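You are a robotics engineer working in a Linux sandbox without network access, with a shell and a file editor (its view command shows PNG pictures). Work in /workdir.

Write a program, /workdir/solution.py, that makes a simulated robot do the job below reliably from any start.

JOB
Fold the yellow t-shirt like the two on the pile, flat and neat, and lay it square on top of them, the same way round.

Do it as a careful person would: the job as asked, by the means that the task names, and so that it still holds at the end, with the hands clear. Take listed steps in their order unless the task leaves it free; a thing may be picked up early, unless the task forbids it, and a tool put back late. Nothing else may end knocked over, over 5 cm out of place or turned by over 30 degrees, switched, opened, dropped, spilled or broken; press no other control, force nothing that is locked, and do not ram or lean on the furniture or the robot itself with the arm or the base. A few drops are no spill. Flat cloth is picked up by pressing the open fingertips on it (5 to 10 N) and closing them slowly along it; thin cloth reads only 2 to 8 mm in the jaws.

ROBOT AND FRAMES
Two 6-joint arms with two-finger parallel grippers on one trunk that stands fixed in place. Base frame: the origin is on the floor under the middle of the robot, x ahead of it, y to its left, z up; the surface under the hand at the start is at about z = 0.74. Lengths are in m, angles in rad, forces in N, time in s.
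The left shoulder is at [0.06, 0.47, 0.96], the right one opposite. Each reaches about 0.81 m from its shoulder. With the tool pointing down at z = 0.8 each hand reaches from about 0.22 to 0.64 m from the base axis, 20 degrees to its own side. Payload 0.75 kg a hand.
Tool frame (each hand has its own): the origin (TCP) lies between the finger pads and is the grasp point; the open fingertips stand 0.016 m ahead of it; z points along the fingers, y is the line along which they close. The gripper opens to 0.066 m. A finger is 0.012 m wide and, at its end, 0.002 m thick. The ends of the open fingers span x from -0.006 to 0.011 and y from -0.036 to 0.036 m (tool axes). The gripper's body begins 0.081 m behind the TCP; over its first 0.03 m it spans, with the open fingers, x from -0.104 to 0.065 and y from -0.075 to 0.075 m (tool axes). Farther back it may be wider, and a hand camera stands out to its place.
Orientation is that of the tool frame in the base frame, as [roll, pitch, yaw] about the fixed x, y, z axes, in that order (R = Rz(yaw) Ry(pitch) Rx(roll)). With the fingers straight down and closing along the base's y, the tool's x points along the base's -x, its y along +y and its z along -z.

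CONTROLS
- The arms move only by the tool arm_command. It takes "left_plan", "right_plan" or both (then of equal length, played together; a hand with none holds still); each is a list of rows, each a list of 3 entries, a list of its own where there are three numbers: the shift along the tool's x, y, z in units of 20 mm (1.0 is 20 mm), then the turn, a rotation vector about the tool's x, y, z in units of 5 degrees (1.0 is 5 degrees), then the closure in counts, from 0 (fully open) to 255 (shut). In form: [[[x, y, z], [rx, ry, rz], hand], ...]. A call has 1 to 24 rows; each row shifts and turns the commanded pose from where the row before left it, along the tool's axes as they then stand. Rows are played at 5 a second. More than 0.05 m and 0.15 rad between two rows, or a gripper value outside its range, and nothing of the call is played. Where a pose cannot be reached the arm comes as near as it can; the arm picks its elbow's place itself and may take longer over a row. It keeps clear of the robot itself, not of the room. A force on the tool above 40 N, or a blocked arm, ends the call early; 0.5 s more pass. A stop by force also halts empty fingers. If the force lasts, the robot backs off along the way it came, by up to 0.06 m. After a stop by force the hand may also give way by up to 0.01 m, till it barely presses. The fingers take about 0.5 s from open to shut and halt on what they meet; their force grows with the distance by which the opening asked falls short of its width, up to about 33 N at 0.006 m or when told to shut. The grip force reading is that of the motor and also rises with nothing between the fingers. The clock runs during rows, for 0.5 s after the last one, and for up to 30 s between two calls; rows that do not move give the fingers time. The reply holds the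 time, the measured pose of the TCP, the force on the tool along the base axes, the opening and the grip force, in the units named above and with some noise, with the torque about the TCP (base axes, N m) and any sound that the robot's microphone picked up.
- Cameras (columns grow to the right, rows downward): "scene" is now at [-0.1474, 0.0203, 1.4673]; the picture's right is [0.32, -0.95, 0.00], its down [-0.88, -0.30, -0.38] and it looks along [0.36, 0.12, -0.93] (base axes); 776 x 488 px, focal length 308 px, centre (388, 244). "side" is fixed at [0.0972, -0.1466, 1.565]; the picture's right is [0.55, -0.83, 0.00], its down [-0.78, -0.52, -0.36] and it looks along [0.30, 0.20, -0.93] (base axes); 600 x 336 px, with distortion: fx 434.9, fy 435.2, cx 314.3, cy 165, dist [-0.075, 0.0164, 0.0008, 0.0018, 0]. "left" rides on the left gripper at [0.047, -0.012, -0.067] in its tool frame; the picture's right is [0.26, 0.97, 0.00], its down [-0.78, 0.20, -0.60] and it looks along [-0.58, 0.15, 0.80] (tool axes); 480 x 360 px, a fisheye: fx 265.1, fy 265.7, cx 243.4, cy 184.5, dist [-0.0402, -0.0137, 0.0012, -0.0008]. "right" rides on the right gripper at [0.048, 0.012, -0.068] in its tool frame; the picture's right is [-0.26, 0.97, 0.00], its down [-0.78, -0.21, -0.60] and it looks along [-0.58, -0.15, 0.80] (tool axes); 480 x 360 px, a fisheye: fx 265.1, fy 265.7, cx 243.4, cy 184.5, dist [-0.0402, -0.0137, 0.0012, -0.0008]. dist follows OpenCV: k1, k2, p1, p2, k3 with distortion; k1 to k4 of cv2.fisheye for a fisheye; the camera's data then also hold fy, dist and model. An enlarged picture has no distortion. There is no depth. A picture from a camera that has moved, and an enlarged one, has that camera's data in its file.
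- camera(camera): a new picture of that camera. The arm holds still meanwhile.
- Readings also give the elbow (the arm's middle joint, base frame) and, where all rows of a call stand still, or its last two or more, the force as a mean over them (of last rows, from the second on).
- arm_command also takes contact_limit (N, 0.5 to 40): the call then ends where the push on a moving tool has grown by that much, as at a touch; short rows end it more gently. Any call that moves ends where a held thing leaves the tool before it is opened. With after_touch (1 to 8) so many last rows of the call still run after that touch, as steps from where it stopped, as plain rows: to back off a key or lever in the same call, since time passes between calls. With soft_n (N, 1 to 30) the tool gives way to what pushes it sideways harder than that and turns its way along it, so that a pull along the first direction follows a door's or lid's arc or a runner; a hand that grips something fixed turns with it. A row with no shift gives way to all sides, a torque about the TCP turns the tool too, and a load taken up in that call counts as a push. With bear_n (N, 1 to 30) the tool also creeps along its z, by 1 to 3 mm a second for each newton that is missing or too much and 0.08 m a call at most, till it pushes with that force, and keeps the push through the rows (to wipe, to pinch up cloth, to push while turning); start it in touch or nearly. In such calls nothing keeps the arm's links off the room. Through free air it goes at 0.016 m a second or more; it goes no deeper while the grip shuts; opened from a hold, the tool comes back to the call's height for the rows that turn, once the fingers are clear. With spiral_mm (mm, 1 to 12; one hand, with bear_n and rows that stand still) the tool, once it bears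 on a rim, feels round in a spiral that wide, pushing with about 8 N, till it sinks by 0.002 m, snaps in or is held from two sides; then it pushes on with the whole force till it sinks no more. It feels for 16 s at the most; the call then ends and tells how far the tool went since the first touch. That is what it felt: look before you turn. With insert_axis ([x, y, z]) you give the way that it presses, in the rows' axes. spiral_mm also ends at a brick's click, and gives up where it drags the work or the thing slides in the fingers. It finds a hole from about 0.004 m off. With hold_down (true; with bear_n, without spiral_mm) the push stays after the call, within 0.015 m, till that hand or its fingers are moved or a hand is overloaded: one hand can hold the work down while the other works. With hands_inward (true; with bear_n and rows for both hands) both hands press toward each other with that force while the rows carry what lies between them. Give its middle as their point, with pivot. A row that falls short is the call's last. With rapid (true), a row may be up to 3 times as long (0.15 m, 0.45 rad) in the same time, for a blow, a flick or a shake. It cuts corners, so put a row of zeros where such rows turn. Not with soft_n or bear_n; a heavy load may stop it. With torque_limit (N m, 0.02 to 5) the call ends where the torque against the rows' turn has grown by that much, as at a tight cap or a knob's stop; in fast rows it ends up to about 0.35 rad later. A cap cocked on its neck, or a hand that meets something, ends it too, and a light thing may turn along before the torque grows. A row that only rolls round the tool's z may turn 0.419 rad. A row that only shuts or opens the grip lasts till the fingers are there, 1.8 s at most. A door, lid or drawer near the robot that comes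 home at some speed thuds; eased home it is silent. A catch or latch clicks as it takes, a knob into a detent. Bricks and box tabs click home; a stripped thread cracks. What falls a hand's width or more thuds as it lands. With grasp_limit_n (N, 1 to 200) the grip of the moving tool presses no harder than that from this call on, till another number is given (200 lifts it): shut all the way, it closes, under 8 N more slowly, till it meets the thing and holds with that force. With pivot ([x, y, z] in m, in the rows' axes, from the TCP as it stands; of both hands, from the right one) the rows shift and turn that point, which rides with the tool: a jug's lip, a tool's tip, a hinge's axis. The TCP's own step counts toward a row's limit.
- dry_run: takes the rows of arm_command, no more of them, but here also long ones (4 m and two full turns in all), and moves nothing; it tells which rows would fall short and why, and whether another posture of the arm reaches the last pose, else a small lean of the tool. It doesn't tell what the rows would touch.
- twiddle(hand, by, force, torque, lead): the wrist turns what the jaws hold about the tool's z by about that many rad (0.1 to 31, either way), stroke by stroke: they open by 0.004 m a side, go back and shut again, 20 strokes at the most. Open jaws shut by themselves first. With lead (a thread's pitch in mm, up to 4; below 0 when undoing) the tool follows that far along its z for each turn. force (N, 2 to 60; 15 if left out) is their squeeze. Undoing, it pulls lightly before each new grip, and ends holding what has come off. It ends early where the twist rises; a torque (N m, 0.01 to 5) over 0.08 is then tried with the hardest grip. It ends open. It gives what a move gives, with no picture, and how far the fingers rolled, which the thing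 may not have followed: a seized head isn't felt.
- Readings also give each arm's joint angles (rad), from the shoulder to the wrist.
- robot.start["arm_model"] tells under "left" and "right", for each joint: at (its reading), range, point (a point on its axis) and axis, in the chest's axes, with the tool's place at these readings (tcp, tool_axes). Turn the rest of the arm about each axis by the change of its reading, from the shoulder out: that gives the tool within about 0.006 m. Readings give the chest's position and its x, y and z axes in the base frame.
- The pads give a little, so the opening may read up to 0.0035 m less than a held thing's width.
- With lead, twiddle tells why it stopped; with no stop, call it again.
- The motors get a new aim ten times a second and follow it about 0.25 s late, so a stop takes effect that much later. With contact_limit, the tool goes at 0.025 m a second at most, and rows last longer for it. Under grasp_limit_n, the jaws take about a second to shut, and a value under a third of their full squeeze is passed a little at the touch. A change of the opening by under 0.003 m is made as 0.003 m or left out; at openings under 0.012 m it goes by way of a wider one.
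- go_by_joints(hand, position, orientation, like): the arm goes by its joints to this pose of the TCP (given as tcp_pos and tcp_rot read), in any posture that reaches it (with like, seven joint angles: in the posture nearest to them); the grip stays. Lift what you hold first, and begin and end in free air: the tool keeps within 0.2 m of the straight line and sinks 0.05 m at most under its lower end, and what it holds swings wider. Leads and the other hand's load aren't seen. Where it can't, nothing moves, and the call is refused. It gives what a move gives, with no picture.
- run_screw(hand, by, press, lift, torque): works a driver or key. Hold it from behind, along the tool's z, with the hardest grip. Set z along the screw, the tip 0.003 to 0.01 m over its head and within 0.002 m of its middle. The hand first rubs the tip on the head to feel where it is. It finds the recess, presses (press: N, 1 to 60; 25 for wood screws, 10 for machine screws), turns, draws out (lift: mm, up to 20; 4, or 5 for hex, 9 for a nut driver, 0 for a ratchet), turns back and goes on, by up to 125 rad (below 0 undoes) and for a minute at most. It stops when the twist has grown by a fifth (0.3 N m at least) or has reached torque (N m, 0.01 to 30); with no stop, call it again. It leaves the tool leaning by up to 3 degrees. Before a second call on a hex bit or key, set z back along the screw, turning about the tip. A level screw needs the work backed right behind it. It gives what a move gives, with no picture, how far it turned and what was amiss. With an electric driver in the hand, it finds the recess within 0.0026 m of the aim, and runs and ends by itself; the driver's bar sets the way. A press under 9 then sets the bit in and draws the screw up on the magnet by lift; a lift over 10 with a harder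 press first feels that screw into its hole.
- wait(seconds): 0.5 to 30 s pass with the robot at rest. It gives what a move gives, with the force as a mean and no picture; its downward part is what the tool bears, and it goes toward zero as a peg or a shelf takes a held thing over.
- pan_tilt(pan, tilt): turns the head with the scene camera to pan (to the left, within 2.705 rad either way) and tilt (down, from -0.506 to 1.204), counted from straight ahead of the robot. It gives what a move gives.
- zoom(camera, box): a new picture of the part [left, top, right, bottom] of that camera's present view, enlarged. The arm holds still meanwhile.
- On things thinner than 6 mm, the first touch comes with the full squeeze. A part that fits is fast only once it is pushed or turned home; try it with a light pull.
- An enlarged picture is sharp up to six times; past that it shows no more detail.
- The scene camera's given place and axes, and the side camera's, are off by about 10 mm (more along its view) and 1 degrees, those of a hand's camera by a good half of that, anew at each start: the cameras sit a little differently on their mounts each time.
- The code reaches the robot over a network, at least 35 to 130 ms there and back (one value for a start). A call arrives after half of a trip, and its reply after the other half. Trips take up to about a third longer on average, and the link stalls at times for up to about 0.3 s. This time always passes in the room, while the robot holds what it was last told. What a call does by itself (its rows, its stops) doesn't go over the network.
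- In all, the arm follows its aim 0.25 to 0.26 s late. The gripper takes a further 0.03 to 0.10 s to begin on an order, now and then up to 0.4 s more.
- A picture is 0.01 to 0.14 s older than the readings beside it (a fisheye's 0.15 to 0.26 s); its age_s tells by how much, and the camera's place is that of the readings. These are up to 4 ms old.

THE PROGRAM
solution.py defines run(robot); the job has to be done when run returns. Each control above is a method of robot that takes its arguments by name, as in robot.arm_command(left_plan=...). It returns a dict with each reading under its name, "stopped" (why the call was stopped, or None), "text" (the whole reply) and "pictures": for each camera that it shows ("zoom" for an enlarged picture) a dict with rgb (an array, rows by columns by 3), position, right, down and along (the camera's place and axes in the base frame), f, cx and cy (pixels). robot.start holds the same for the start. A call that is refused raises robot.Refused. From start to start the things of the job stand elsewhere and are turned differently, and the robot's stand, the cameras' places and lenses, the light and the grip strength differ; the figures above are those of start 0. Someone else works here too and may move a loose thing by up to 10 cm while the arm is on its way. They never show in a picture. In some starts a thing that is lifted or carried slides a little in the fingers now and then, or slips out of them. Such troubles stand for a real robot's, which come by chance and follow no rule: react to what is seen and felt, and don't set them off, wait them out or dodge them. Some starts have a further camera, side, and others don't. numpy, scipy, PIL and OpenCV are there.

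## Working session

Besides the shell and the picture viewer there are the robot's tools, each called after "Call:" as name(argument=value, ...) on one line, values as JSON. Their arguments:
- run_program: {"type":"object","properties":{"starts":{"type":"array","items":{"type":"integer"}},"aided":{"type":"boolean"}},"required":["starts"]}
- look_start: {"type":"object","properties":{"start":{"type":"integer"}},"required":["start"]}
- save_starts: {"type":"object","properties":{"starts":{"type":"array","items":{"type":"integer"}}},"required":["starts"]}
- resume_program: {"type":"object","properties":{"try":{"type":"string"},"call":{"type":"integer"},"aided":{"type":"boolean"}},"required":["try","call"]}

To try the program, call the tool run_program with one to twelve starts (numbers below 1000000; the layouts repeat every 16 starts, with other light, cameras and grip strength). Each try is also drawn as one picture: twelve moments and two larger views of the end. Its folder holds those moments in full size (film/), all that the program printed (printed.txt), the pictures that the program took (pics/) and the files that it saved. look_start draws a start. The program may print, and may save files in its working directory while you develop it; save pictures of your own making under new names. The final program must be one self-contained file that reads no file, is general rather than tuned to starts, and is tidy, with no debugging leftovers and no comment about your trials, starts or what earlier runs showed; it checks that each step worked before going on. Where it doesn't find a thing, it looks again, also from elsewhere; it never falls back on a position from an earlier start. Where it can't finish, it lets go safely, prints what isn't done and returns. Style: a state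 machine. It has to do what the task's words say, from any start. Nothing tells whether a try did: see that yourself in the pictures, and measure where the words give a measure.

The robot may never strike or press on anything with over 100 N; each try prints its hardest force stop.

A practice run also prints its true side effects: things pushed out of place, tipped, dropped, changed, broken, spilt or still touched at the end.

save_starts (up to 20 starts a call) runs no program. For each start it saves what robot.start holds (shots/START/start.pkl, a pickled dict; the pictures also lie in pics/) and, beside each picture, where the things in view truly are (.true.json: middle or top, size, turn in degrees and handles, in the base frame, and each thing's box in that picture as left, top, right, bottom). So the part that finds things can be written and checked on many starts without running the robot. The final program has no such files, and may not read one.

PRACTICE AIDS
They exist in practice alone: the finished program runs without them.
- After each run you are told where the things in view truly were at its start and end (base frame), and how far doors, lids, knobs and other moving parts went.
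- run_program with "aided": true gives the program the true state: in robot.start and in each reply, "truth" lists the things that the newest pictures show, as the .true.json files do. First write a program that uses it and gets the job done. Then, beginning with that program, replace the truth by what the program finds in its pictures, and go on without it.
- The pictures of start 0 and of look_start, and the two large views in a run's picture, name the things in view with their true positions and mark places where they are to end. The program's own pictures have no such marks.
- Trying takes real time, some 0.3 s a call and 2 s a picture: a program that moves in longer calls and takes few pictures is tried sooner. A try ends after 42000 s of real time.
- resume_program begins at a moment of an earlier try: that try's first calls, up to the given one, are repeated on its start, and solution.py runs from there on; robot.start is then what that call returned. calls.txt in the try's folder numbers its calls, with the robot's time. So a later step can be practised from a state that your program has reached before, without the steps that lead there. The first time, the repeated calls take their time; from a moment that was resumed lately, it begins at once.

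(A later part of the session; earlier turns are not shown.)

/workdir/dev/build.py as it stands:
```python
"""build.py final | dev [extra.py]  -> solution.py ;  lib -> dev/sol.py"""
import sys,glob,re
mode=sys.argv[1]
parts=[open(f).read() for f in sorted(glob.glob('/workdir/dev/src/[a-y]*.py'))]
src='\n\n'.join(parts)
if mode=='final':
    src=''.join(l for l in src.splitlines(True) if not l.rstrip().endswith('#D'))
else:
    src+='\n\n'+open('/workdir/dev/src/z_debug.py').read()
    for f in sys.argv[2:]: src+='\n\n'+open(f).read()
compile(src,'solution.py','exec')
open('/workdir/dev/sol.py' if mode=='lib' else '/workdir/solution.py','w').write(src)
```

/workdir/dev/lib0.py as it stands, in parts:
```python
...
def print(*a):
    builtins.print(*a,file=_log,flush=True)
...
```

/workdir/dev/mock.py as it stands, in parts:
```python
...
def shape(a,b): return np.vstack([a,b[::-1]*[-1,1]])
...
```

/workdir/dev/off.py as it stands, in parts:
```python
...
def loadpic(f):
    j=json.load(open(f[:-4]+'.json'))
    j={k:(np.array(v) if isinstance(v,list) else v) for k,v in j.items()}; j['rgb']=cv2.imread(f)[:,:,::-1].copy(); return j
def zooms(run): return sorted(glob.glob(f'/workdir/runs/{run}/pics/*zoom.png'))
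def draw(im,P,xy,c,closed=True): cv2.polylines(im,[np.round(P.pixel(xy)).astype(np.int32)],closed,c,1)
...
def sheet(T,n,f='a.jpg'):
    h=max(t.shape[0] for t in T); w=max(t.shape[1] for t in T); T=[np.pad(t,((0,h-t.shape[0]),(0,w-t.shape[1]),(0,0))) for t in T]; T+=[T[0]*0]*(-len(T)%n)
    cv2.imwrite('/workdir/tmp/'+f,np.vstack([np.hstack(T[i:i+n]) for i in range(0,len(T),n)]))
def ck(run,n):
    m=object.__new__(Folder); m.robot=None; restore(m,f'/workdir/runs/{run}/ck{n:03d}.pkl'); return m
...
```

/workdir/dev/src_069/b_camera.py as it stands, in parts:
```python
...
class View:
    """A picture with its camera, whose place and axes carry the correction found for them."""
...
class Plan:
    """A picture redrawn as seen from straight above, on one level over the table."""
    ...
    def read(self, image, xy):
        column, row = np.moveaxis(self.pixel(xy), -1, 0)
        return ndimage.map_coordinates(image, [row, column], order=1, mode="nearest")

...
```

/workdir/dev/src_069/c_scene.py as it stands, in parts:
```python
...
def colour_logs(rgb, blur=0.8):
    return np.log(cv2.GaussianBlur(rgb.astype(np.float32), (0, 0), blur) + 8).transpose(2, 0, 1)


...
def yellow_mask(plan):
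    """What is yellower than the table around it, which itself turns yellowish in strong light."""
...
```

```bash
cd /workdir; sed -n 340,670p dev/src/f_machine.py
```

```text
        log("   spot", self.spot.origin, self.spot.v, self.span)  #D
        self.lift(0.1)
        self.carry([(0.2, 0.3), (0.12, 0.42)])
        keep(self.zoom_on(self.spot.world([0, 0.15]), 0.25, 0.25).rgb, "hang")  #D
        self.check_hold()
        self.carry([(-0.02, 0.41), (-0.02, 0.38), (0.035, 0.33), (LENGTH - 0.05, 0.04), (LENGTH - 0.02, 0.015)])
        self.let_go({hand: self.spot.v for hand in HANDS})
        return self.assess

    # ------------------------------------------------------------ states: folding the sides under

    def crease_grips(self, slack, side, collar_hand, hem_hand):
        grips = {}
        for hand, frame, end, station in ((collar_hand, self.collar, -1, 0.06), (hem_hand, self.frame, 1, LENGTH - 0.04)):
            u = side * np.clip(self.shirt.side_edge(frame, side, station, station)[0] - 0.014, 0.055, CREASE)
            place = frame.world([u, self.shirt.end_edge(frame, end, u) - end * 0.023])
            grips[hand] = crease_grip(place, -side * frame.u, -end * frame.v, slack)
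        return grips

    def edge_grips(self, side, collar_hand, hem_hand):
        frame, grips = self.frame, {}
        for hand, end in ((collar_hand, -1), (hem_hand, 1)):
            v = self.shirt.end_edge(frame, end, side * 0.04) - end * 0.035
            place = frame.world([side * (self.shirt.side_edge(frame, side, v, v)[0] - 0.025), v])
            grips[hand] = loose_grip(place, frame.v, -side * frame.u)
        return grips

    def take_lengthwise(self, sides, grips_for, spot_for):
        """Pinches both ends of the side that suits the hands best; tells whether there was a way to do so."""
        options = []
        for side, hands in itertools.product(sides, (HANDS, HANDS[::-1])):
            grips = grips_for(side, *hands)
            postures = choose_postures(grips, self.pile)
            if postures and (grips["left"].meet - grips["right"].meet)[1] > -0.1:
                spot, cost = spot_for(self.table, self.pile, side, *hands)
                log("   option", side, hands[0], f"{cost_of(postures.values()):.2f} {cost:.2f}", spot.origin, spot.v)  #D
                if spot.v @ self.frame.v > 0:
                    options.append((cost_of(postures.values()) + 10 * cost, side, grips, spot))
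        if options:
            _, self.side, grips, self.spot = min(options, key=lambda option: option[0])
            self.pinch(grips)
            turn = Rotation.from_rotvec(UP * wrap(angle_of(self.spot.v) - angle_of(self.frame.v)))
            self.rots = {hand: turn * self.arms.aim[hand].rot for hand in grips}
            self.lookout = self.assess
        return bool(options)

    def hang_by_crease(self):
        """Takes the shirt at both ends of the line along which one side is to be folded under."""
        for slack in (CREASE_SLACK, 1.0, 1.5):
            if self.take_lengthwise(self.open_sides, functools.partial(self.crease_grips, slack), strip_spot):
                return self.stretch_crease
        return self.choose_opening if self.open_sides == SIDES else self.assess

    def stretch_crease(self):
        """Draws the crease out just over the table, then lets the shirt hang from it and draws it taut."""
        self.lift(0.08)
        for self.span in np.linspace(max(self.arms.span(), CREASE_SPAN - 0.054), CREASE_SPAN, 4):
            self.along_crease([(0.04, 0.08)])
            if self.arms.span() < self.span - 0.02:
                return self.drop_crease
        self.along_crease([(0.04, 0.2), TUCK[0]])
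        while self.arms.span() > self.span - 0.014 and self.span < LENGTH - 0.02:
            self.span += 0.014
            self.along_crease(TUCK[:1])
        log("   span", self.arms.span(), "asked", self.span)  #D
        return self.tuck_sides

    def drop_crease(self):
        """Lets go of a crease that is taut too soon: a hand holds a hidden pleat, so the shirt is to be spread anew."""
        self.span, self.is_pleated = self.arms.span() - 0.01, True
        self.along_crease([(0.04, 0.02)])
        self.let_go_crease()
        return self.assess

    def tuck_sides(self):
        """Lays the far side down, the body over it, and the held side under the body."""
        self.along_crease([(u, height + TUCK_EXTRA) for u, height in TUCK[1:TUCK_TURN]]
                          + [(u + TUCK_EXTRA, height) for u, height in TUCK[TUCK_TURN:]], 0.18)
        self.lookout, self.tucks = self.check_strip, self.tucks + 1
        self.let_go_crease()
        return self.check_strip

    def check_strip(self):
        """Measures the strip; a crooked one is tucked anew."""
        self.see_pile(self.look(0.008))
        box = Box(self.shirt.outline, self.spot.v)
        self.frame = Frame(box.frame.world([0.0, box.frame.local(box.outline)[:, 1].min()]), box.frame.v)
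        self.width, length = box.size
        edges = np.array([self.shirt.side_edge(self.frame, side, 0.06, LENGTH - 0.04) for side in SIDES])
        log("   strip", box.size, self.frame.origin, self.frame.v, "ends", *[f"{self.shirt.end_edge(self.frame, e, 0.0):.3f}" for e in (-1, 1)])  #D
        for edge in edges: log("   edge", (1000 * edge[::3]).round())  #D
        collar = self.shirt.collar(self.frame); log("   strip collar", collar.score, self.frame.local(collar.frame.origin), "print", self.frame.local(self.shirt.print_centre))  #D
        if length < LENGTH - 0.05 or self.width > 2 * HALF_WIDTH - 0.05 or not self.shirt.shows_print:
            self.lookout = self.assess
            return self.assess
        bumps = max(from_line(edge).max() for edge in edges)
        off_middle = abs(self.frame.local(self.shirt.print_centre)[0] - PRINT_OFFSET)
        log(f"   bumps {bumps:.3f} off middle {off_middle:.3f}")  #D
        taper = np.ptp(edges.sum(0)); log(f"   taper {taper:.3f}")  #D
        is_good = (STRIP_WIDTHS[0] < self.width < STRIP_WIDTHS[1] and np.ptp(edges.sum(0)) < 0.035
                   and bumps < 0.015 and off_middle < 0.025)
        is_good = is_good and self.tucks >= globals().get("FORCE_TUCKS", 0)  #D
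        if not is_good and self.tucks < MOST_TUCKS:
            return self.hang_by_edge
        return self.fetch_pile if np.linalg.norm(self.shift) > 0.01 and self.pushes < MOST_PUSHES else self.take_strip

    def hang_by_edge(self):
        """Takes a crooked strip at both ends of one long edge; where it cannot, the strip stays as it is."""
        if self.take_lengthwise(SIDES, self.edge_grips, unfolding_spot):
            return self.unfold_side
        self.tucks = MOST_TUCKS
        return self.check_strip

    def unfold_side(self):
        """Lets the strip hang from its edge, so that the other side falls open, and lays it down so."""
        self.span = self.arms.span() + 0.03
        self.lift(0.08)
        self.along_crease([(-0.04, 0.22), UNFOLD[0]])
        self.along_crease(UNFOLD[1:], 0.18)
        self.let_go_crease()
        return self.check_side

    def check_side(self):
        """Sees whether that side lies open, with a straight edge and the collar in its place."""
        self.see_pile(self.look())
        side, frame = -self.side, Box(self.shirt.outline, self.spot.v).frame
        hem = self.shirt.end_edge(frame, 1, 0.0)
        edge = self.shirt.side_edge(frame, side, hem - 0.16, hem - 0.04)
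        self.frame = Frame(frame.world([side * (np.median(edge) - HALF_WIDTH), hem - LENGTH]), frame.v)
        self.collar, score = self.shirt.collar(self.frame)
        log("   side", (1000 * edge).round(), "collar", score, self.frame.local(self.collar.origin), "area", self.shirt.area)  #D
        if score > 0.005 and self.shirt.shows_print and np.ptp(edge) < 0.025:
            self.open_sides = [side]
            return self.hang_by_crease
        return self.assess

    # ------------------------------------------------------------ states: stacking

    def fetch_pile(self):
        """Slides the pile to where both hands reach over it."""
        self.home = self.home or self.pile.frame
        self.push_pile(Frame(self.pile.frame.origin + self.shift, self.pile.frame.v))
        return self.check_strip

    def take_strip(self):
        """Takes the strip by both sides at half its length."""
        frame, grips = self.frame, {}
        for hand, side in sides_for(frame.v).items():
            edge = self.shirt.side_edge(frame, side, HALF_LENGTH - 0.01, HALF_LENGTH + 0.01).mean()
            grips[hand] = fold_grip(frame.world([side * (edge - 0.023), HALF_LENGTH]), frame.v, -side * frame.u)
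        self.pinch(grips)
        self.span = np.linalg.norm(grips["left"].meet - grips["right"].meet) + 0.012
        toe_in = -np.r_[frame.v, 0.0] * np.interp(self.width, *TOE_IN)
        self.rots = {hand: Rotation.from_rotvec(side * toe_in) * self.arms.aim[hand].rot
                     for hand, side in sides_for(frame.v).items()}
        return self.lay_on_pile

    def lay_on_pile(self):
        """Lifts the strip, so that it hangs folded in half, and lays it on the pile, collar first."""
        self.lookout = self.assess
        self.hold_fold(self.frame, [(HALF_LENGTH, 0.15), (HALF_LENGTH, 0.27)])
        keep(self.zoom_on(self.frame.world([0, .2]), 0.14, 0.17).rgb, "packet")  #D
        seen = self.pile_in(self.zoom_on_table())
        if seen and np.abs(seen.size - self.pile.size).max() < 0.01 and seen.frame.v @ self.pile.frame.v > 0.8:
            log("   pile again", seen.frame.origin - self.pile.frame.origin)  #D
            if np.linalg.norm(seen.frame.origin - self.pile.frame.origin) > 0.015:
                self.pile = seen
        pile, path = self.pile.frame, [(v, PILE_HEIGHT + height) for v, height in STACK]
        self.hold_fold(pile, path[:STACK_TOUCH])
        keep(self.zoom_on(pile.origin, 0.16, 0.15).rgb, "over"); dump("over", (self.zoom_on(pile.origin, 0.18, 0.1).picture, {h: tuple(self.arms.measured(h)) for h in HANDS}))  #D
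        self.check_hold()
        try:
            self.hold_fold(pile, path[STACK_TOUCH:], 0.15, self.arms.height("left") - self.arms.height("right"))
        except StepFailed:
            if min(map(self.arms.height, HANDS)) > PILE_HEIGHT + 0.07:
                raise
        keep(self.zoom_on(pile.origin, 0.15, 0.06).rgb, "laid")  #D
        self.lookout = self.check_pile
        self.let_go({hand: side * pile.u for hand, side in sides_for(pile.v).items()}, sweep=0.045, opening=0.03)
        return self.flatten

    def flatten(self):
        """Pats down the ridge that the two grips have left along the fold."""
        self.see_packet(); dump("unpatted", self.shirt.plan.view.picture)  #D
        frame, hand = self.pile.frame, nearer_hand(self.pile.frame.origin)
        side = sides_for(frame.v)[hand]
        self.park(set(HANDS) - {hand})
        rot = tool_rotation(angle_of(-side * frame.u), STEEPEST_PITCH)
        pats = [[Waypoint(at(frame.world([side * u, RIDGE]), PILE_HEIGHT + height), rot) for height in (0.07, 0.009, 0.009, 0.07)]
                for u in (0.06, -0.06, -0.025, 0.025)]
        self.arms.move({hand: [Waypoint(pats[0][0].tip + 0.05 * UP, rot)]})
        self.arms.move({hand: sum(pats, [])}, 0.12)
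        return self.check_pile

    def check_pile(self):
        """Measures the folded shirt against the pile."""
        packet, pile = self.see_packet(), self.pile
        low, high = extent_of(packet.outline, pile.frame) - extent_of(pile.outline, pile.frame)
        sticking_out = -depth_in(packet.corners(), packet.outline).min()
        flare = max(self.shirt.flare(pile.frame, side).size for side in SIDES)
        log("   flares", *[np.round(self.shirt.flare(pile.frame, side), 3) for side in SIDES])  #D
        log("   result size", high - low, "low", low, "high", high, "turn", np.degrees(wrap(angle_of(packet.frame.v) - angle_of(pile.frame.v))).round(), f"out {sticking_out:.3f}")  #D
        log_packet(self)  #D
        self.is_stacked, self.undone = True, None
        if np.abs([low, high, high - low]).max() > SIZE_TOLERANCE:
            self.undone = "the folded shirt does not lie square on the pile"
        if max(sticking_out, flare) > STICKING_TOLERANCE or not self.shirt.shows_print:
            self.undone = "the shirt on the pile is not folded neatly"
        return self.square_up if flare > LEAST_FLARE and self.strokes < MOST_STROKES else self.finish

    def square_up(self):
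        """Strokes in from the side what stands out beyond the shirt's edge; deeper where it has sprung back."""
        frame, hand = self.pile.frame, nearer_hand(self.pile.frame.origin)
        yaw = angle_of(-sides_for(frame.v)[hand] * frame.u)
        self.strokes += 1
        for side in SIDES:
            line, v, size = self.shirt.flare(frame, side)
            if size > LEAST_FLARE:
                start, goal = line + size + 0.022, line + 0.008 - 0.012 * self.strokes
                tips = [at(frame.world([side * u, np.clip(v, -0.05, 0.03)]), PILE_HEIGHT + height) for u, height in
                        ((start, 0.1), (start, 0.016), (start - 0.005, 0.006), (goal, 0.006), (goal + 0.02, 0.016), (goal + 0.025, 0.1))]
                self.arms.move({hand: [Waypoint(tips[0], upright(hand, tips[2], yaw), 0.05)]})
                self.arms.move({hand: [Waypoint(tip) for tip in tips[1:3]]}, 0.12)
                self.arms.move({hand: [Waypoint(tips[3])] * 2}, 0.06)
                keep(self.zoom_on(frame.origin, .15, .05).rgb, 'push')  #D
                self.arms.move({hand: [Waypoint(tip) for tip in tips[4:]]}, 0.12)
        return self.check_pile

    def finish(self):
        """Takes the hands away, once the pile stands where it stood."""
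        self.lookout = self.finish
        if self.home:
            self.pushes = 0
            return self.return_pile
        self.park()
        return None

    def return_pile(self):
        """Slides the pile back, and again while it is seen beside its place."""
        home, self.home = self.home, None
        self.push_pile(home)
        if self.is_stacked:
            self.pile.frame = self.see_packet().frame
        else:
            self.see_pile(self.look())
        across, along = np.abs(self.pile.frame.local(home.origin))
        log("   home", self.pile.frame.local(home.origin), np.degrees(wrap(angle_of(home.v) - angle_of(self.pile.frame.v))))  #D
        if across > max(0.025, along) and self.pushes < MOST_PUSHES:
            self.home = home
            return self.return_pile
        if np.hypot(across, along) > 0.05:
            self.undone = self.undone or "the pile is not back in its place"
        return self.finish

    # ------------------------------------------------------------ states: when a step has failed

    def draw_in(self):
        """Lifts the shirt with one hand, by an end that this hand reaches well."""
        options = []
        for end, hand in itertools.product(self.shirt.outline[::8], HANDS):
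            grip = edge_grip(end, self.shirt.way_out(end), 0.022)
            for posture in postures_for(hand, grip, self.pile)[:1]:
                options.append((posture.cost - 15 * np.linalg.norm(end - self.shirt.centre), hand, grip))
        if not options:
            raise GiveUp("the shirt lies beyond the reach of both hands, so it is not folded")
        _, hand, grip = min(options, key=lambda option: option[0])
        self.lookout = self.assess
        self.pinch({hand: grip})
        self.lift(0.15, [hand])
        return self.recover

    def recover(self):
        """Lays down slack what hangs from the hands, drawn out over the table; one hand, unless they stand abreast."""
        hanging = [hand for hand in HANDS if self.arms.holds(hand) and self.arms.height(hand) > 0.1]
        if not hanging or not self.pile:
            return self.release
        self.spot = opening_spot(self.table, self.pile, SLEEVE_SPAN)
        ahead, abreast, _ = self.arms.aim["left"].tip - self.arms.aim["right"].tip
        if len(hanging) == 2 and abreast > abs(ahead):
            self.span = self.arms.span() - 0.04
            self.carry([(-0.27, 0.32), (-0.22, 0.2), (-0.06, 0.025)])
        else:
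            holder = max(hanging, key=lambda hand: self.arms.aim[hand].tip[0])
            self.park(set(HANDS) - {holder})
            for span, place in ((-0.15, (-0.1, 0.36)), (SLEEVE_SPAN, (-0.06, 0.025))):
                self.span = span
                self.carry([place], [holder])
        return self.release

    def release(self):
        """Opens both hands, takes them away, and looks again unless too much has failed."""
        for hand, side in zip(HANDS, SIDES):
            tip = self.arms.aim[hand].tip + [0.0, 0.025 * side, 0.03]
            with contextlib.suppress(StepFailed):
                self.arms.move({hand: [Waypoint(None, None, 0.032), Waypoint(tip), Waypoint(at(tip, max(tip[2] - TABLE_Z, 0.15)))]})
        for hand in HANDS:
            self.arms.go_by_joints(hand, PARKED[hand])
        if self.failures >= MOST_FAILURES:
            return self.finish
        return self.lookout if self.table is not None else self.survey

    def run(self):
        state = self.survey
        state = getattr(self, 'first', state)  #D
        while state and self.failures < MOST_FAILURES + 3:
            try:
                checkpoint(self, state)  #D
                state = state()
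            except GiveUp as reason:
                self.undone, state = str(reason), self.finish
            except (StepFailed, self.robot.Refused) as failure:
                log("   FAILED", failure)  #D
                print(f"{state.__name__} failed: {failure}")
                self.failures += 1
                if isinstance(failure, NotFound):
                    self.table = None
                if isinstance(failure, OutOfReach) and self.failures < MOST_FAILURES:
                    state = self.draw_in
                else:
                    state = self.release if state == self.recover else self.recover
        print(f"Not done: {self.undone}." if self.undone else "The shirt lies folded on the pile.")


def run(robot):
    Folder(robot).run()
```

```bash
cd /workdir; cat dev/off.py | head -60; ls runs/069_start179 | head -60; grep -n "STATE\|FAILED\|pinch\|hem \|collar" runs/069_start179/log.txt | head -60
```

```text
import sys,os; sys.path.insert(0,'/workdir/dev'); os.chdir('/workdir/tmp')
from sol import *
import pickle,json,glob,re
def loadpic(f):
    j=json.load(open(f[:-4]+'.json'))
    j={k:(np.array(v) if isinstance(v,list) else v) for k,v in j.items()}; j['rgb']=cv2.imread(f)[:,:,::-1].copy(); return j
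def zooms(run): return sorted(glob.glob(f'/workdir/runs/{run}/pics/*zoom.png'))
def draw(im,P,xy,c,closed=True): cv2.polylines(im,[np.round(P.pixel(xy)).astype(np.int32)],closed,c,1)
def dots(im,P,xy,c,r=2):
    for p in np.round(P.pixel(np.reshape(xy,(-1,2)))).astype(int): cv2.circle(im,tuple(int(v) for v in p),r,c,-1)
def sheet(T,n,f='a.jpg'):
    h=max(t.shape[0] for t in T); w=max(t.shape[1] for t in T); T=[np.pad(t,((0,h-t.shape[0]),(0,w-t.shape[1]),(0,0))) for t in T]; T+=[T[0]*0]*(-len(T)%n)
    cv2.imwrite('/workdir/tmp/'+f,np.vstack([np.hstack(T[i:i+n]) for i in range(0,len(T),n)]))
def ck(run,n):
    m=object.__new__(Folder); m.robot=None; restore(m,f'/workdir/runs/{run}/ck{n:03d}.pkl'); return m
def cks(run): return [int(f[-7:-4]) for f in sorted(glob.glob(f'/workdir/runs/{run}/ck*.pkl'))]
calls.txt
ck000.pkl
ck008.pkl
ck012.pkl
ck019.pkl
ck027.pkl
ck029.pkl
ck033.pkl
ck035.pkl
ck039.pkl
ck043.pkl
ck045.pkl
ck049.pkl
ck053.pkl
ck055.pkl
ck059.pkl
ck063.pkl
ck065.pkl
ck069.pkl
ck073.pkl
ck075.pkl
ck079.pkl
ck083.pkl
ck085.pkl
ck089.pkl
ck093.pkl
ck095.pkl
ck099.pkl
ck103.pkl
ck105.pkl
ck109.pkl
film
film.png
log.txt
mont0.jpg
pics
printed.txt
solution.py
v00_assess.jpg
v01_hang.jpg
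v02_assess.jpg
v03_assess.jpg
v04_assess.jpg
v05_assess.jpg
v06_assess.jpg
v07_assess.jpg
v08_assess.jpg
v09_assess.jpg
1:STATE survey call=0 t=0.0 real=0
7:STATE assess call=8 t=8.5 real=24
11:   hem 0.46 area 0.028 print False frame [0.298 0.319] [-0.1   -0.995]
12:STATE choose_opening call=12 t=11.4 real=35
14:STATE open_heap call=12 t=11.4 real=35
15:   pinch left meet [0.305 0.108] place [0.299 0.107] cost 0.18 fingers [ 0.12  -0.552 -0.825] y [0.977 0.213 0.   ] right meet [ 0.375 -0.087] place [ 0.381 -0.087] cost 0.25 fingers [ 0.036  0.478 -0.878] y [-0.997  0.075  0.   ]
26:STATE spread call=19 t=20.8 real=253
36:STATE lay_open call=27 t=28.2 real=512
39:STATE assess call=29 t=34.2 real=676
43:   hem 0.96 area 0.089 print True frame [0.696 0.15 ] [-1.     0.006]
44:   collar 0.0094 at [-0.011  0.066] [-1.     0.006]
45:STATE hang_by_crease call=33 t=37.4 real=690
47:   pinch left meet [0.606 0.083] place [0.607 0.089] cost 0.39 fingers [ 0.56  -0.074 -0.825] y [0.13  0.991 0.   ] right meet [0.334 0.074] place [0.334 0.08 ] cost 0.41 fingers [ 0.387  0.046 -0.921] y [-0.119  0.993  0.   ]
49:   FAILED the shirt was moved
50:STATE recover call=35 t=42.0 real=703
51:STATE release call=35 t=42.0 real=703
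56:STATE assess call=39 t=50.3 real=724
60:   hem 0.95 area 0.089 print True frame [0.697 0.152] [-1.  0.]
61:   collar 0.0091 at [-0.009  0.066] [-1.  0.]
62:STATE hang_by_crease call=43 t=51.3 real=731
64:   pinch left meet [0.606 0.083] place [0.606 0.089] cost 0.39 fingers [ 0.56  -0.071 -0.825] y [0.125 0.992 0.   ] right meet [0.334 0.074] place [0.333 0.08 ] cost 0.38 fingers [ 0.386  0.048 -0.921] y [-0.124  0.992  0.   ]
66:   FAILED the shirt was moved
67:STATE recover call=45 t=55.9 real=744
68:STATE release call=45 t=55.9 real=744
73:STATE assess call=49 t=64.2 real=767
77:   hem 0.96 area 0.089 print True frame [0.696 0.151] [-1.     0.004]
78:   collar 0.0092 at [-0.009  0.066] [-1.     0.004]
79:STATE hang_by_crease call=53 t=65.2 real=774
81:   pinch left meet [0.605 0.082] place [0.606 0.088] cost 0.39 fingers [ 0.56  -0.073 -0.825] y [ 0.129  0.992 -0.   ] right meet [0.334 0.074] place [0.333 0.08 ] cost 0.40 fingers [ 0.387  0.047 -0.921] y [-0.121  0.993  0.   ]
83:   FAILED the shirt was moved
84:STATE recover call=55 t=70.1 real=789
85:STATE release call=55 t=70.1 real=789
90:STATE assess call=59 t=78.2 real=810
94:   hem 0.95 area 0.089 print True frame [0.697 0.152] [-1. -0.]
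95:   collar 0.0090 at [-0.009  0.067] [-1. -0.]
96:STATE hang_by_crease call=63 t=79.2 real=816
98:   pinch left meet [0.606 0.083] place [0.606 0.089] cost 0.39 fingers [ 0.56  -0.07  -0.825] y [ 0.124  0.992 -0.   ] right meet [0.334 0.074] place [0.333 0.08 ] cost 0.39 fingers [ 0.386  0.049 -0.921] y [-0.125  0.992 -0.   ]
100:   FAILED the shirt was moved
101:STATE recover call=65 t=83.8 real=831
102:STATE release call=65 t=83.8 real=831
107:STATE assess call=69 t=92.2 real=852
111:   hem 0.95 area 0.089 print True frame [0.697 0.152] [-1.     0.001]
112:   collar 0.0091 at [-0.01   0.066] [-1.     0.001]
113:STATE hang_by_crease call=73 t=93.2 real=859
115:   pinch left meet [0.606 0.083] place [0.606 0.089] cost 0.39 fingers [ 0.56  -0.071 -0.825] y [0.126 0.992 0.   ] right meet [0.334 0.074] place [0.333 0.08 ] cost 0.39 fingers [ 0.386  0.048 -0.921] y [-0.123  0.992  0.   ]
117:   FAILED the shirt was moved
118:STATE recover call=75 t=97.9 real=868
119:STATE release call=75 t=97.9 real=868
124:STATE assess call=79 t=106.2 real=890
128:   hem 0.96 area 0.089 print True frame [0.696 0.151] [-1.     0.002]
129:   collar 0.0091 at [-0.01   0.066] [-1.     0.002]
130:STATE hang_by_crease call=83 t=107.2 real=897
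132:   pinch left meet [0.606 0.083] place [0.606 0.089] cost 0.39 fingers [ 0.56  -0.072 -0.825] y [0.127 0.992 0.   ] right meet [0.334 0.074] place [0.333 0.08 ] cost 0.39 fingers [ 0.386  0.048 -0.921] y [-0.122  0.993  0.   ]
134:   FAILED the shirt was moved
135:STATE recover call=85 t=111.9 real=910
136:STATE release call=85 t=111.9 real=910
141:STATE assess call=89 t=120.2 real=931
145:   hem 0.96 area 0.089 print True frame [0.696 0.151] [-1.     0.002]
146:   collar 0.0087 at [-0.009  0.067] [-1.     0.002]
147:STATE hang_by_crease call=93 t=121.2 real=937
```

```bash
cd /workdir; grep -v "^   camera\|pile ends" runs/069_start183/log.txt | cut -c1-230 | sed -n 1,120p
```

```text
STATE survey call=0 t=0.0 real=0
  . t=4.7 real=12 n=14 l:[0.237 0.5   1.007] lag[-3  0 -3] F[-2 -2 -5] o=0.0 r:[ 0.242 -0.5    1.01 ] lag[2 0 0] F[ 6 -1  4] o=0.0
  . t=7.7 real=22 n=11 l:[0.514 0.143 0.861] lag[-6  3  1] F[-10   4   1] o=0.0 r:[ 0.522 -0.086  0.856] lag[ 2 -6 -4] F[-11  -7   1] o=0.0
  . t=9.2 real=27 n=4 l:[0.455 0.008 0.866] lag[-5 -2  6] F[-10   8   2] o=0.0 r:[ 0.46  -0.249  0.855] lag[ 0  1 -5] F[10  3 -4] o=0.0
STATE assess call=8 t=9.2 real=28
  . t=12.5 real=36 n=13 l:[0.234 0.499 1.005] lag[-6 -1 -5] F[ 0  0 -6] o=31.9 r:[ 0.239 -0.498  1.006] lag[-1  2 -4] F[ 0  0 -6] o=31.9
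   hem 0.44 area 0.030 print False frame [0.325 0.109] [ 0.093 -0.996]
STATE choose_opening call=12 t=12.5 real=40
   upper 0.33
STATE open_heap call=12 t=12.5 real=40
   pinch left meet [ 0.341 -0.091] place [ 0.335 -0.094] cost 0.07 fingers [ 0.256 -0.503 -0.825] y [0.891 0.453 0.   ] right meet [ 0.467 -0.262] place [ 0.473 -0.262] cost 0.35 fingers [ 0.077  0.473 -0.878] y [-0.987  0.161  0.
  . t=16.5 real=53 n=15 l:[ 0.335 -0.091  0.786] lag[-1  3  1] F[-4 11  3] o=40.1 r:[ 0.471 -0.263  0.785] lag[-2 -1  0] F[-8 -3  3] o=45.0
  . t=17.7 real=90 n=3 l:[ 0.336 -0.095  0.749] lag[0 2 2] F[-5 10  5] o=40.1 r:[ 0.473 -0.261  0.749] lag[-1  1  2] F[-9 -2  9] o=45.0
  . t=18.5 real=114 n=1 l:[ 0.336 -0.094  0.746] lag[0 2 4] F[-4 10  4] o=40.1 r:[ 0.475 -0.26   0.749] lag[1 2 7] F[-10  -4  14] o=45.2
  . t=19.2 real=142 n=1 l:[ 0.336 -0.094  0.741] lag[-1  2  3] F[-4 10  4] o=40.1
   roll left -0.4 T[0.29, 0.17, 0.05] right -0.2 T[0.04, 0.5, 0.21]
   depth left 0.0110
   depth right 0.0086
  . t=21.6 real=251 n=9 l:[ 0.341 -0.094  0.757] lag[ -1  -1 -13] F[  6 -12  -7] o=2.9 r:[ 0.469 -0.261  0.759] lag[  1   0 -11] F[10  3 -8] o=2.1
STATE spread call=18 t=21.6 real=251
   spot [0.53 0.  ] [1. 0.]
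  . t=23.0 real=319 n=3 l:[ 0.34  -0.09   0.851] lag[ -2   3 -19] F[ 0  0 -6] o=2.9 r:[ 0.466 -0.262  0.855] lag[ -2  -1 -15] F[-1  1 -7] o=2.1
  . t=25.2 real=413 n=8 l:[0.278 0.122 1.072] lag[-2  2 -8] F[ 1 -1 -6] o=2.9 r:[ 0.276 -0.12   1.066] lag[ -4   0 -14] F[ 1  1 -6] o=2.1
  . t=25.9 real=438 n=1 l:[0.282 0.135 1.078] lag[ 2  0 -2] F[ 6 -9  3] o=2.9 r:[ 0.279 -0.132  1.073] lag[-1  3 -7] F[8 9 3] o=2.1
  . t=26.7 real=467 n=1 l:[0.282 0.15  1.078] lag[ 2  0 -2] F[ 5 -7  3] o=2.9 r:[ 0.281 -0.147  1.076] lag[ 1  3 -4] F[ 8 10  4] o=1.9
  . t=27.4 real=488 n=1 l:[0.282 0.164 1.079] lag[ 2 -1 -1] F[ 6 -9  3] o=2.9 r:[ 0.281 -0.162  1.076] lag[ 1  3 -4] F[6 8 4] o=1.9
  . t=28.2 real=506 n=1 l:[0.282 0.18  1.081] lag[2 0 1] F[ 6 -8  2] o=2.9 r:[ 0.282 -0.176  1.078] lag[ 2  4 -2] F[7 8 5] o=1.9
  . t=28.9 real=523 n=1 l:[0.282 0.194 1.081] lag[ 2 -1  1] F[ 5 -7  3] o=2.9 r:[ 0.283 -0.193  1.078] lag[ 3  2 -2] F[7 8 3] o=1.9
   span 0.3868186886747447 0.39
STATE lay_open call=26 t=28.9 real=525
  . t=32.5 real=629 n=15 l:[0.49  0.193 0.752] lag[-5 -2 -8] F[12 -5 -7] o=2.9 r:[ 0.493 -0.196  0.748] lag[ -2  -1 -12] F[14  6 -7] o=2.1
  . t=34.3 real=672 n=6 l:[0.488 0.221 0.829] lag[ -7   1 -11] F[ 0  0 -6] o=21.9 r:[ 0.488 -0.222  0.827] lag[ -7  -2 -13] F[-1  0 -6] o=22.0
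STATE assess call=28 t=34.3 real=672
  . t=36.9 real=679 n=10 l:[0.237 0.497 1.005] lag[-3 -3 -5] F[ 0  0 -5] o=31.7 r:[ 0.239 -0.495  1.01 ] lag[-1  5  0] F[ 0  0 -4] o=31.9
   hem 0.96 area 0.089 print True frame [0.717 0.011] [-1.    0.01]
   collar 0.0099 at [0.008 0.081] [-1.    0.01]
STATE hang_by_crease call=32 t=36.9 real=683
   option 1 right 1.11 0.33 [0.64 0.01] [-0.966  0.259]
   option -1 left 0.98 0.00 [0.67 0.08] [-1.  0.]
   pinch left meet [0.578 0.082] place [0.577 0.076] cost 0.29 fingers [ 0.475 -0.065 -0.878] y [0.135 0.991 0.   ] right meet [0.355 0.092] place [0.357 0.087] cost 0.68 fingers [ 0.548  0.134 -0.825] y [-0.238  0.971 -0.   ]
  . t=42.0 real=695 n=17 l:[0.576 0.072 0.79 ] lag[-1 -4  5] F[-6  5  4] o=41.8 r:[0.358 0.081 0.778] lag[ 2 -5 -7] F[ -5 -16   3] o=42.0
  . t=43.2 real=715 n=3 l:[0.577 0.075 0.753] lag[-1 -3  6] F[-4  4  4] o=41.8 r:[0.359 0.085 0.746] lag[ 4 -6 -1] F[ 0 -3  4] o=42.0
  . t=44.0 real=736 n=1 l:[0.577 0.075 0.749] lag[-1 -3  7] F[-1  1  4] o=41.8 r:[0.36  0.086 0.745] lag[ 5 -5  3] F[-3 -8  9] o=41.8
  . t=44.7 real=764 n=1 l:[0.577 0.075 0.745] lag[-1 -3  7] F[-10   8   7] o=42.0 r:[0.36  0.087 0.744] lag[ 5 -3  6] F[ -6 -14  11] o=41.6
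   roll left 0.5 T[0.15, 0.21, 0.14] right 0.5 T[-0.07, 0.13, -0.15]
   depth left 0.0110
   depth right 0.0103
  . t=47.1 real=845 n=9 l:[0.573 0.083 0.757] lag[ -5  -1 -13] F[ 13 -13  -7] o=4.4 r:[0.355 0.089 0.749] lag[  1  -7 -21] F[ 8 19 -7] o=2.3
   RETRY ['right']
  . t=49.4 real=922 n=9 r:[0.358 0.088 0.745] lag[  3  -2 -11] F[ 6 18 -4] o=42.2
  . t=50.2 real=950 n=1 r:[0.357 0.086 0.744] lag[  2  -4 -12] F[ 7 18 -4] o=42.2
  . t=51.3 real=991 n=3 r:[0.358 0.087 0.744] lag[ 0 -3 -3] F[ -5 -16   7] o=42.0
  . t=52.1 real=1016 n=1 r:[0.359 0.089 0.744] lag[ 2 -2  2] F[ -5 -10   8] o=42.0
  . t=52.8 real=1042 n=1 r:[0.36  0.091 0.744] lag[3 0 6] F[ -6 -13  11] o=42.2
   roll right -2.7 T[-0.16, 0.04, -0.16]
   depth right 0.0108
  . t=55.2 real=1114 n=9 r:[0.358 0.088 0.748] lag[  2  -8 -22] F[ 8 18 -8] o=3.6
STATE stretch_crease call=44 t=55.2 real=1114
  . t=56.1 real=1139 n=2 l:[0.571 0.086 0.801] lag[ -7   2 -19] F[ 2 -2 -7] o=4.4 r:[0.358 0.085 0.793] lag[  2 -11 -27] F[ 2  2 -6] o=3.6
  . t=56.9 real=1161 n=1 l:[0.596 0.124 0.803] lag[ -1   4 -17] F[ 17 -12  -5] o=4.4 r:[0.327 0.117 0.812] lag[ 0 -3 -8] F[ -5 -19   2] o=3.6
  . t=57.6 real=1182 n=1 l:[0.602 0.118 0.815] lag[-5 -2 -5] F[-12   9   0] o=4.4 r:[0.322 0.115 0.808] lag[  5  -5 -12] F[ 4 13 -1] o=3.6
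  . t=58.4 real=1203 n=1 l:[0.608 0.115 0.82 ] lag[-7 -5  0] F[-16  11   1] o=4.4 r:[0.319 0.113 0.804] lag[ 11  -7 -16] F[ 6 16 -3] o=3.6
  . t=59.1 real=1223 n=1 l:[0.615 0.113 0.818] lag[-9 -7 -2] F[-18  11   0] o=4.4 r:[0.315 0.109 0.798] lag[ 15 -11 -22] F[ 8 22 -6] o=3.6
STATE drop_crease call=49 t=59.1 real=1223
  . t=60.1 real=1251 n=2 l:[0.605 0.115 0.766] lag[-3 -5  6] F[ 3 -2  4] o=4.4 r:[0.319 0.113 0.757] lag[ 2 -7 -3] F[ -3 -16   5] o=3.6
  . t=61.8 real=1296 n=6 l:[0.614 0.141 0.822] lag[ -7   0 -18] F[ 1 -1 -6] o=22.2 r:[0.305 0.135 0.814] lag[  2  -5 -26] F[ 1  0 -5] o=21.7
STATE assess call=51 t=61.8 real=1296
  . t=66.0 real=1317 n=18 l:[0.238 0.501 1.005] lag[-2  1 -5] F[ 0  0 -5] o=32.3 r:[ 0.238 -0.495  1.005] lag[-2  5 -5] F[-4  2 -6] o=31.7
   hem 0.64 area 0.082 print True frame [0.459 0.336] [-0.079 -0.997]
STATE choose_opening call=55 t=66.0 real=1321
   upper 0.52
STATE open_heap call=55 t=66.0 real=1321
   pinch left meet [0.306 0.13 ] place [0.302 0.126] cost 0.14 fingers [ 0.184 -0.231 -0.955] y [ 0.781  0.624 -0.   ] right meet [ 0.56  -0.125] place [ 0.566 -0.125] cost 0.34 fingers [ 0.039  0.563 -0.825] y [-0.998  0.069  0. 
  . t=70.3 real=1332 n=14 l:[0.302 0.123 0.794] lag[ 1 -3  9] F[ 2 -1  4] o=40.3 r:[ 0.564 -0.128  0.781] lag[-2 -3 -4] F[-14  -6   3] o=44.6
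  . t=71.5 real=1347 n=3 l:[0.302 0.124 0.755] lag[ 1 -3  8] F[ 1 -1  4] o=40.3 r:[ 0.567 -0.127  0.75 ] lag[-1 -4  3] F[-14  -8  10] o=45.4
  . t=72.2 real=1366 n=1 l:[0.301 0.128 0.748] lag[0 0 6] F[-5  7  3] o=40.5 r:[ 0.567 -0.127  0.75 ] lag[-1 -4  8] F[-21 -12  16] o=46.4
  . t=73.0 real=1385 n=1 l:[0.3   0.127 0.744] lag[-1 -1  6] F[-5  7  2] o=40.5
   roll left 2.6 T[-0.2, -0.22, -0.02] right -0.7 T[-0.28, 0.4, 0.23]
   depth left 0.0110
   depth right 0.0086
  . t=75.4 real=1448 n=9 l:[0.302 0.132 0.763] lag[-3  0 -7] F[ 0  0 -8] o=2.1 r:[ 0.56  -0.127  0.752] lag[ -2  -5 -18] F[18  7 -7] o=4.0
STATE spread call=61 t=75.4 real=1448
   spot [0.53 0.  ] [1. 0.]
  . t=76.7 real=1483 n=3 l:[0.302 0.133 0.864] lag[-3  1 -6] F[ 0  0 -7] o=2.1 r:[ 0.558 -0.126  0.848] lag[ -4  -4 -22] F[ 0  0 -6] o=4.0
  . t=79.1 real=1538 n=9 l:[0.278 0.185 1.073] lag[-2  2 -7] F[ 2  0 -5] o=2.1 r:[ 0.281 -0.185  1.067] lag[  1  -3 -13] F[ 0 -1 -6] o=3.8
  . t=79.8 real=1554 n=1 l:[0.281 0.195 1.078] lag[ 1  0 -2] F[ 6 -6  3] o=1.9 r:[ 0.282 -0.194  1.075] lag[ 2  1 -5] F[6 8 3] o=3.8
   span 0.38943116666405736 0.39
STATE lay_open call=65 t=79.8 real=1556
  . t=83.5 real=1649 n=15 l:[0.491 0.197 0.751] lag[-4  2 -9] F[12 -6 -6] o=1.9 r:[ 0.493 -0.199  0.748] lag[ -2  -4 -12] F[13  6 -6] o=4.0
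  . t=85.2 real=1680 n=6 l:[0.488 0.221 0.826] lag[ -7   1 -14] F[ 0  0 -6] o=21.9 r:[ 0.489 -0.224  0.825] lag[ -6  -4 -15] F[ 0  0 -6] o=21.9
STATE assess call=67 t=85.2 real=1680
  . t=87.8 real=1686 n=10 l:[0.238 0.503 1.002] lag[-2  3 -8] F[ 0  1 -5] o=31.9 r:[ 0.235 -0.499  1.007] lag[-5  1 -3] F[ 0  0 -5] o=31.9
   hem 0.67 area 0.068 print False frame [ 0.187 -0.059] [1.    0.004]
STATE choose_opening call=71 t=87.8 real=1690
   upper 0.57
STATE open_heap call=71 t=87.8 real=1690
   pinch left meet [0.533 0.225] place [0.527 0.225] cost 0.40 fingers [-0.007 -0.565 -0.825] y [ 1.    -0.012  0.   ] right meet [ 0.5   -0.202] place [ 0.505 -0.206] cost 0.18 fingers [ 0.334  0.455 -0.825] y [-0.806  0.592  0. 
  . t=91.3 real=1698 n=11 l:[0.521 0.222 0.788] lag[-7 -3  3] F[-9  2  4] o=44.8 r:[ 0.503 -0.208  0.783] lag[-2 -2 -2] F[-8 -4  4] o=39.9
  . t=92.5 real=1713 n=3 l:[0.526 0.223 0.75 ] lag[-6 -4  3] F[-8  3  3] o=44.8 r:[ 0.505 -0.207  0.748] lag[-1 -3  1] F[-8 -6  9] o=40.1
  . t=93.3 real=1729 n=1 l:[0.527 0.223 0.745] lag[-5 -4  3] F[-9  2  5] o=44.8 r:[ 0.507 -0.207  0.748] lag[ 0 -2  6] F[-9 -7 14] o=40.5
  . t=94.0 real=1745 n=1 l:[0.527 0.223 0.742] lag[-4 -4  4] F[-5  2  6] o=44.8
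   roll left 0.4 T[-0.04, 0.21, -0.25] right 0.2 T[-0.08, 0.38, 0.38]
   depth left 0.0110
   depth right 0.0065
  . t=95.4 real=1774 n=9 l:[0.529 0.223 0.733] lag[ -9  -4 -37] F[ 2 -2 -2] o=27.0 r:[ 0.506 -0.206  0.747] lag[  4  -5 -23] F[-2 -2  3] o=34.6
   TEXT ['time_s: 95.4', 'stops so far: 1, the hardest at 44 N', 'stopped in row 5 (right hand): the force on the tool passed its limit at 44 N (the readings are from after the stop); the commanded pose is now the measured one']
  . t=97.2 real=1811 n=6 l:[0.531 0.227 0.758] lag[ -7   0 -12] F[ 3 -1 -6] o=2.7 r:[ 0.502 -0.202  0.765] lag[ 0 -1 -5] F[ 9  5 -8] o=2.5
STATE spread call=78 t=97.2 real=1811
   spot [0.53 0.  ] [1. 0.]
  . t=98.7 real=1846 n=3 l:[0.532 0.226 0.856] lag[ -6  -1 -14] F[ 1  0 -7] o=2.7 r:[ 0.497 -0.204  0.86 ] lag[ -5  -3 -10] F[ 0  0 -7] o=2.5
  . t=100.8 real=1886 n=8 l:[0.278 0.198 1.076] lag[-2  3 -4] F[ 1 -2 -5] o=2.7 r:[ 0.279 -0.196  1.07 ] lag[ -1  -1 -10] F[ 0  0 -6] o=2.5
   span 0.3939890796254836 0.39
STATE lay_open call=81 t=100.8 real=1888
  . t=104.5 real=1962 n=15 l:[0.491 0.199 0.753] lag[-4  4 -7] F[12 -5 -8] o=2.7 r:[ 0.492 -0.198  0.754] lag[-3 -3 -6] F[12  6 -7] o=2.5
  . t=106.3 real=1994 n=6 l:[0.486 0.222 0.828] lag[ -9   2 -12] F[ 0  0 -6] o=21.7 r:[ 0.489 -0.223  0.827] lag[ -6  -3 -13] F[-2 -1 -7] o=21.5
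STATE assess call=83 t=106.3 real=1994
  . t=108.8 real=1999 n=10 l:[0.235 0.502 1.004] lag[-5  2 -6] F[-1  0 -5] o=31.7 r:[ 0.24  -0.501  1.005] lag[ 0 -1 -5] F[ 2  0 -2] o=32.5
   hem 0.65 area 0.067 print False frame [ 0.203 -0.012] [ 1.    -0.003]
STATE choose_opening call=87 t=108.8 real=2002
   upper 0.57
```

```bash
cd /workdir/dev; python3 build.py lib x_par.py; cat > moved.py <<'E'
from off import *
run='069_start179'
m=ck(run,33)
Z=zooms(run); print([z[-12:] for z in Z][:14]); print(open(f'/workdir/runs/{run}/calls.txt').read().splitlines()[28:37])
S=m.shirt
T=[S.plan.rgb[:,:,::-1].copy()]
for z in Z[7:12]:
    pic=loadpic(z); centre, half = S.plan.centre, S.plan.count*S.plan.cell
    P=Plan(View(pic,m.correction),centre,half,0.002,0.004)
    lit = P.rgb[..., 1] > 0.45 * np.median(S.plan.rgb[S.mask, 1])
    y=(yellow_mask(P)>0)&lit
    d=S.plan.read(S.distance,P.xy)
    bad=y&(d>0.008)
    print(z[-12:],bad.sum()*4e-6)
    im=P.rgb[:,:,::-1].copy(); im[bad]=(0,0,255); draw(im,P,S.outline,(255,0,0)); T.append(cv2.resize(im,S.plan.rgb.shape[:2]))
sheet(T,3)
E
python3 moved.py
```

```text
['004_zoom.png', '006_zoom.png', '008_zoom.png', '011_zoom.png', '012_zoom.png', '013_zoom.png', '015_zoom.png', '031_zoom.png', '036_zoom.png', '037_zoom.png', '038_zoom.png', '041_zoom.png', '048_zoom.png', '049_zoom.png']
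['29 34.2 s arm_command', '30 37.4 s arm_command', '31 37.5 s zoom', '32 37.6 s zoom', '33 37.8 s zoom', '34 42.0 s arm_command', '35 42.1 s zoom', '36 43.7 s arm_command', '37 45.3 s arm_command']
031_zoom.png 0.028692
036_zoom.png 0.001084
037_zoom.png 0.001008
038_zoom.png 0.00188
041_zoom.png 0.0023959999999999997
```

View /workdir/tmp/a.jpg

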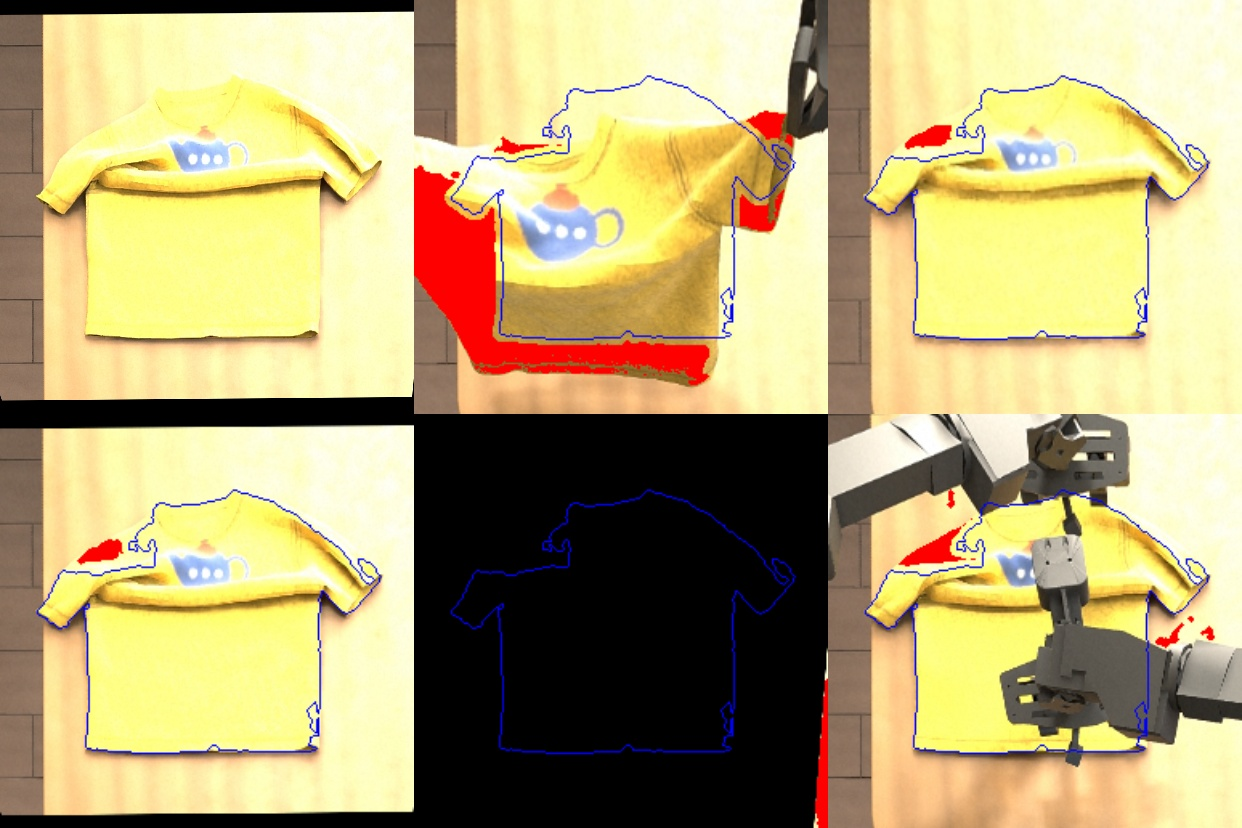

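```bash
cd /workdir/dev; cat > moved2.py <<'E'
from off import *
run='069_start179'
m=ck(run,33); S=m.shirt; P=S.plan
print(P.rgb.shape)
for r in (60,100,130,140,150,200,260,320,360): print(r,[tuple(int(v) for v in P.rgb[r,c]) for c in (60,90,110,130,160,200,300,315,340,380)])
red, green, blue = colour_logs(P.rgb); y=2*green-red-blue
T=[P.rgb[:,:,::-1].copy(), cv2.applyColorMap(np.clip(y*300,0,255).astype(np.uint8),cv2.COLORMAP_JET), cv2.cvtColor(P.rgb[...,2],cv2.COLOR_GRAY2BGR)]
sheet(T,3)
E
python3 moved2.py
```

```text
(414, 414, 3)
60 [(255, 223, 155), (255, 224, 156), (255, 255, 178), (254, 247, 169), (254, 253, 182), (255, 254, 192), (254, 255, 199), (254, 254, 226), (254, 255, 222), (255, 255, 213)]
100 [(254, 215, 149), (250, 226, 154), (254, 243, 161), (255, 249, 174), (254, 254, 128), (255, 253, 131), (255, 255, 222), (254, 253, 216), (254, 254, 210), (255, 255, 218)]
130 [(255, 217, 147), (254, 229, 153), (255, 255, 134), (254, 255, 156), (252, 253, 160), (255, 232, 137), (246, 229, 88), (228, 170, 55), (254, 254, 247), (254, 253, 217)]
140 [(255, 220, 148), (254, 254, 143), (253, 252, 124), (254, 255, 183), (253, 254, 220), (252, 252, 219), (253, 254, 118), (251, 242, 97), (255, 255, 121), (255, 255, 207)]
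150 [(255, 215, 146), (253, 255, 203), (255, 255, 213), (255, 255, 217), (255, 255, 165), (156, 183, 247), (255, 255, 135), (255, 253, 177), (107, 71, 5), (254, 253, 192)]
200 [(247, 199, 77), (255, 255, 120), (255, 255, 106), (255, 254, 106), (255, 249, 103), (255, 247, 100), (254, 254, 114), (254, 254, 136), (82, 60, 39), (255, 255, 199)]
260 [(254, 224, 149), (255, 249, 105), (254, 253, 145), (253, 253, 143), (255, 255, 148), (254, 255, 142), (255, 254, 136), (255, 255, 158), (252, 254, 188), (255, 255, 203)]
320 [(254, 229, 156), (254, 254, 124), (252, 251, 126), (254, 255, 140), (255, 255, 146), (253, 250, 140), (254, 254, 132), (254, 255, 149), (253, 253, 194), (255, 252, 189)]
360 [(254, 224, 151), (255, 233, 159), (254, 230, 158), (252, 240, 167), (254, 236, 164), (255, 238, 170), (255, 255, 185), (255, 242, 176), (255, 255, 189), (254, 255, 185)]
```

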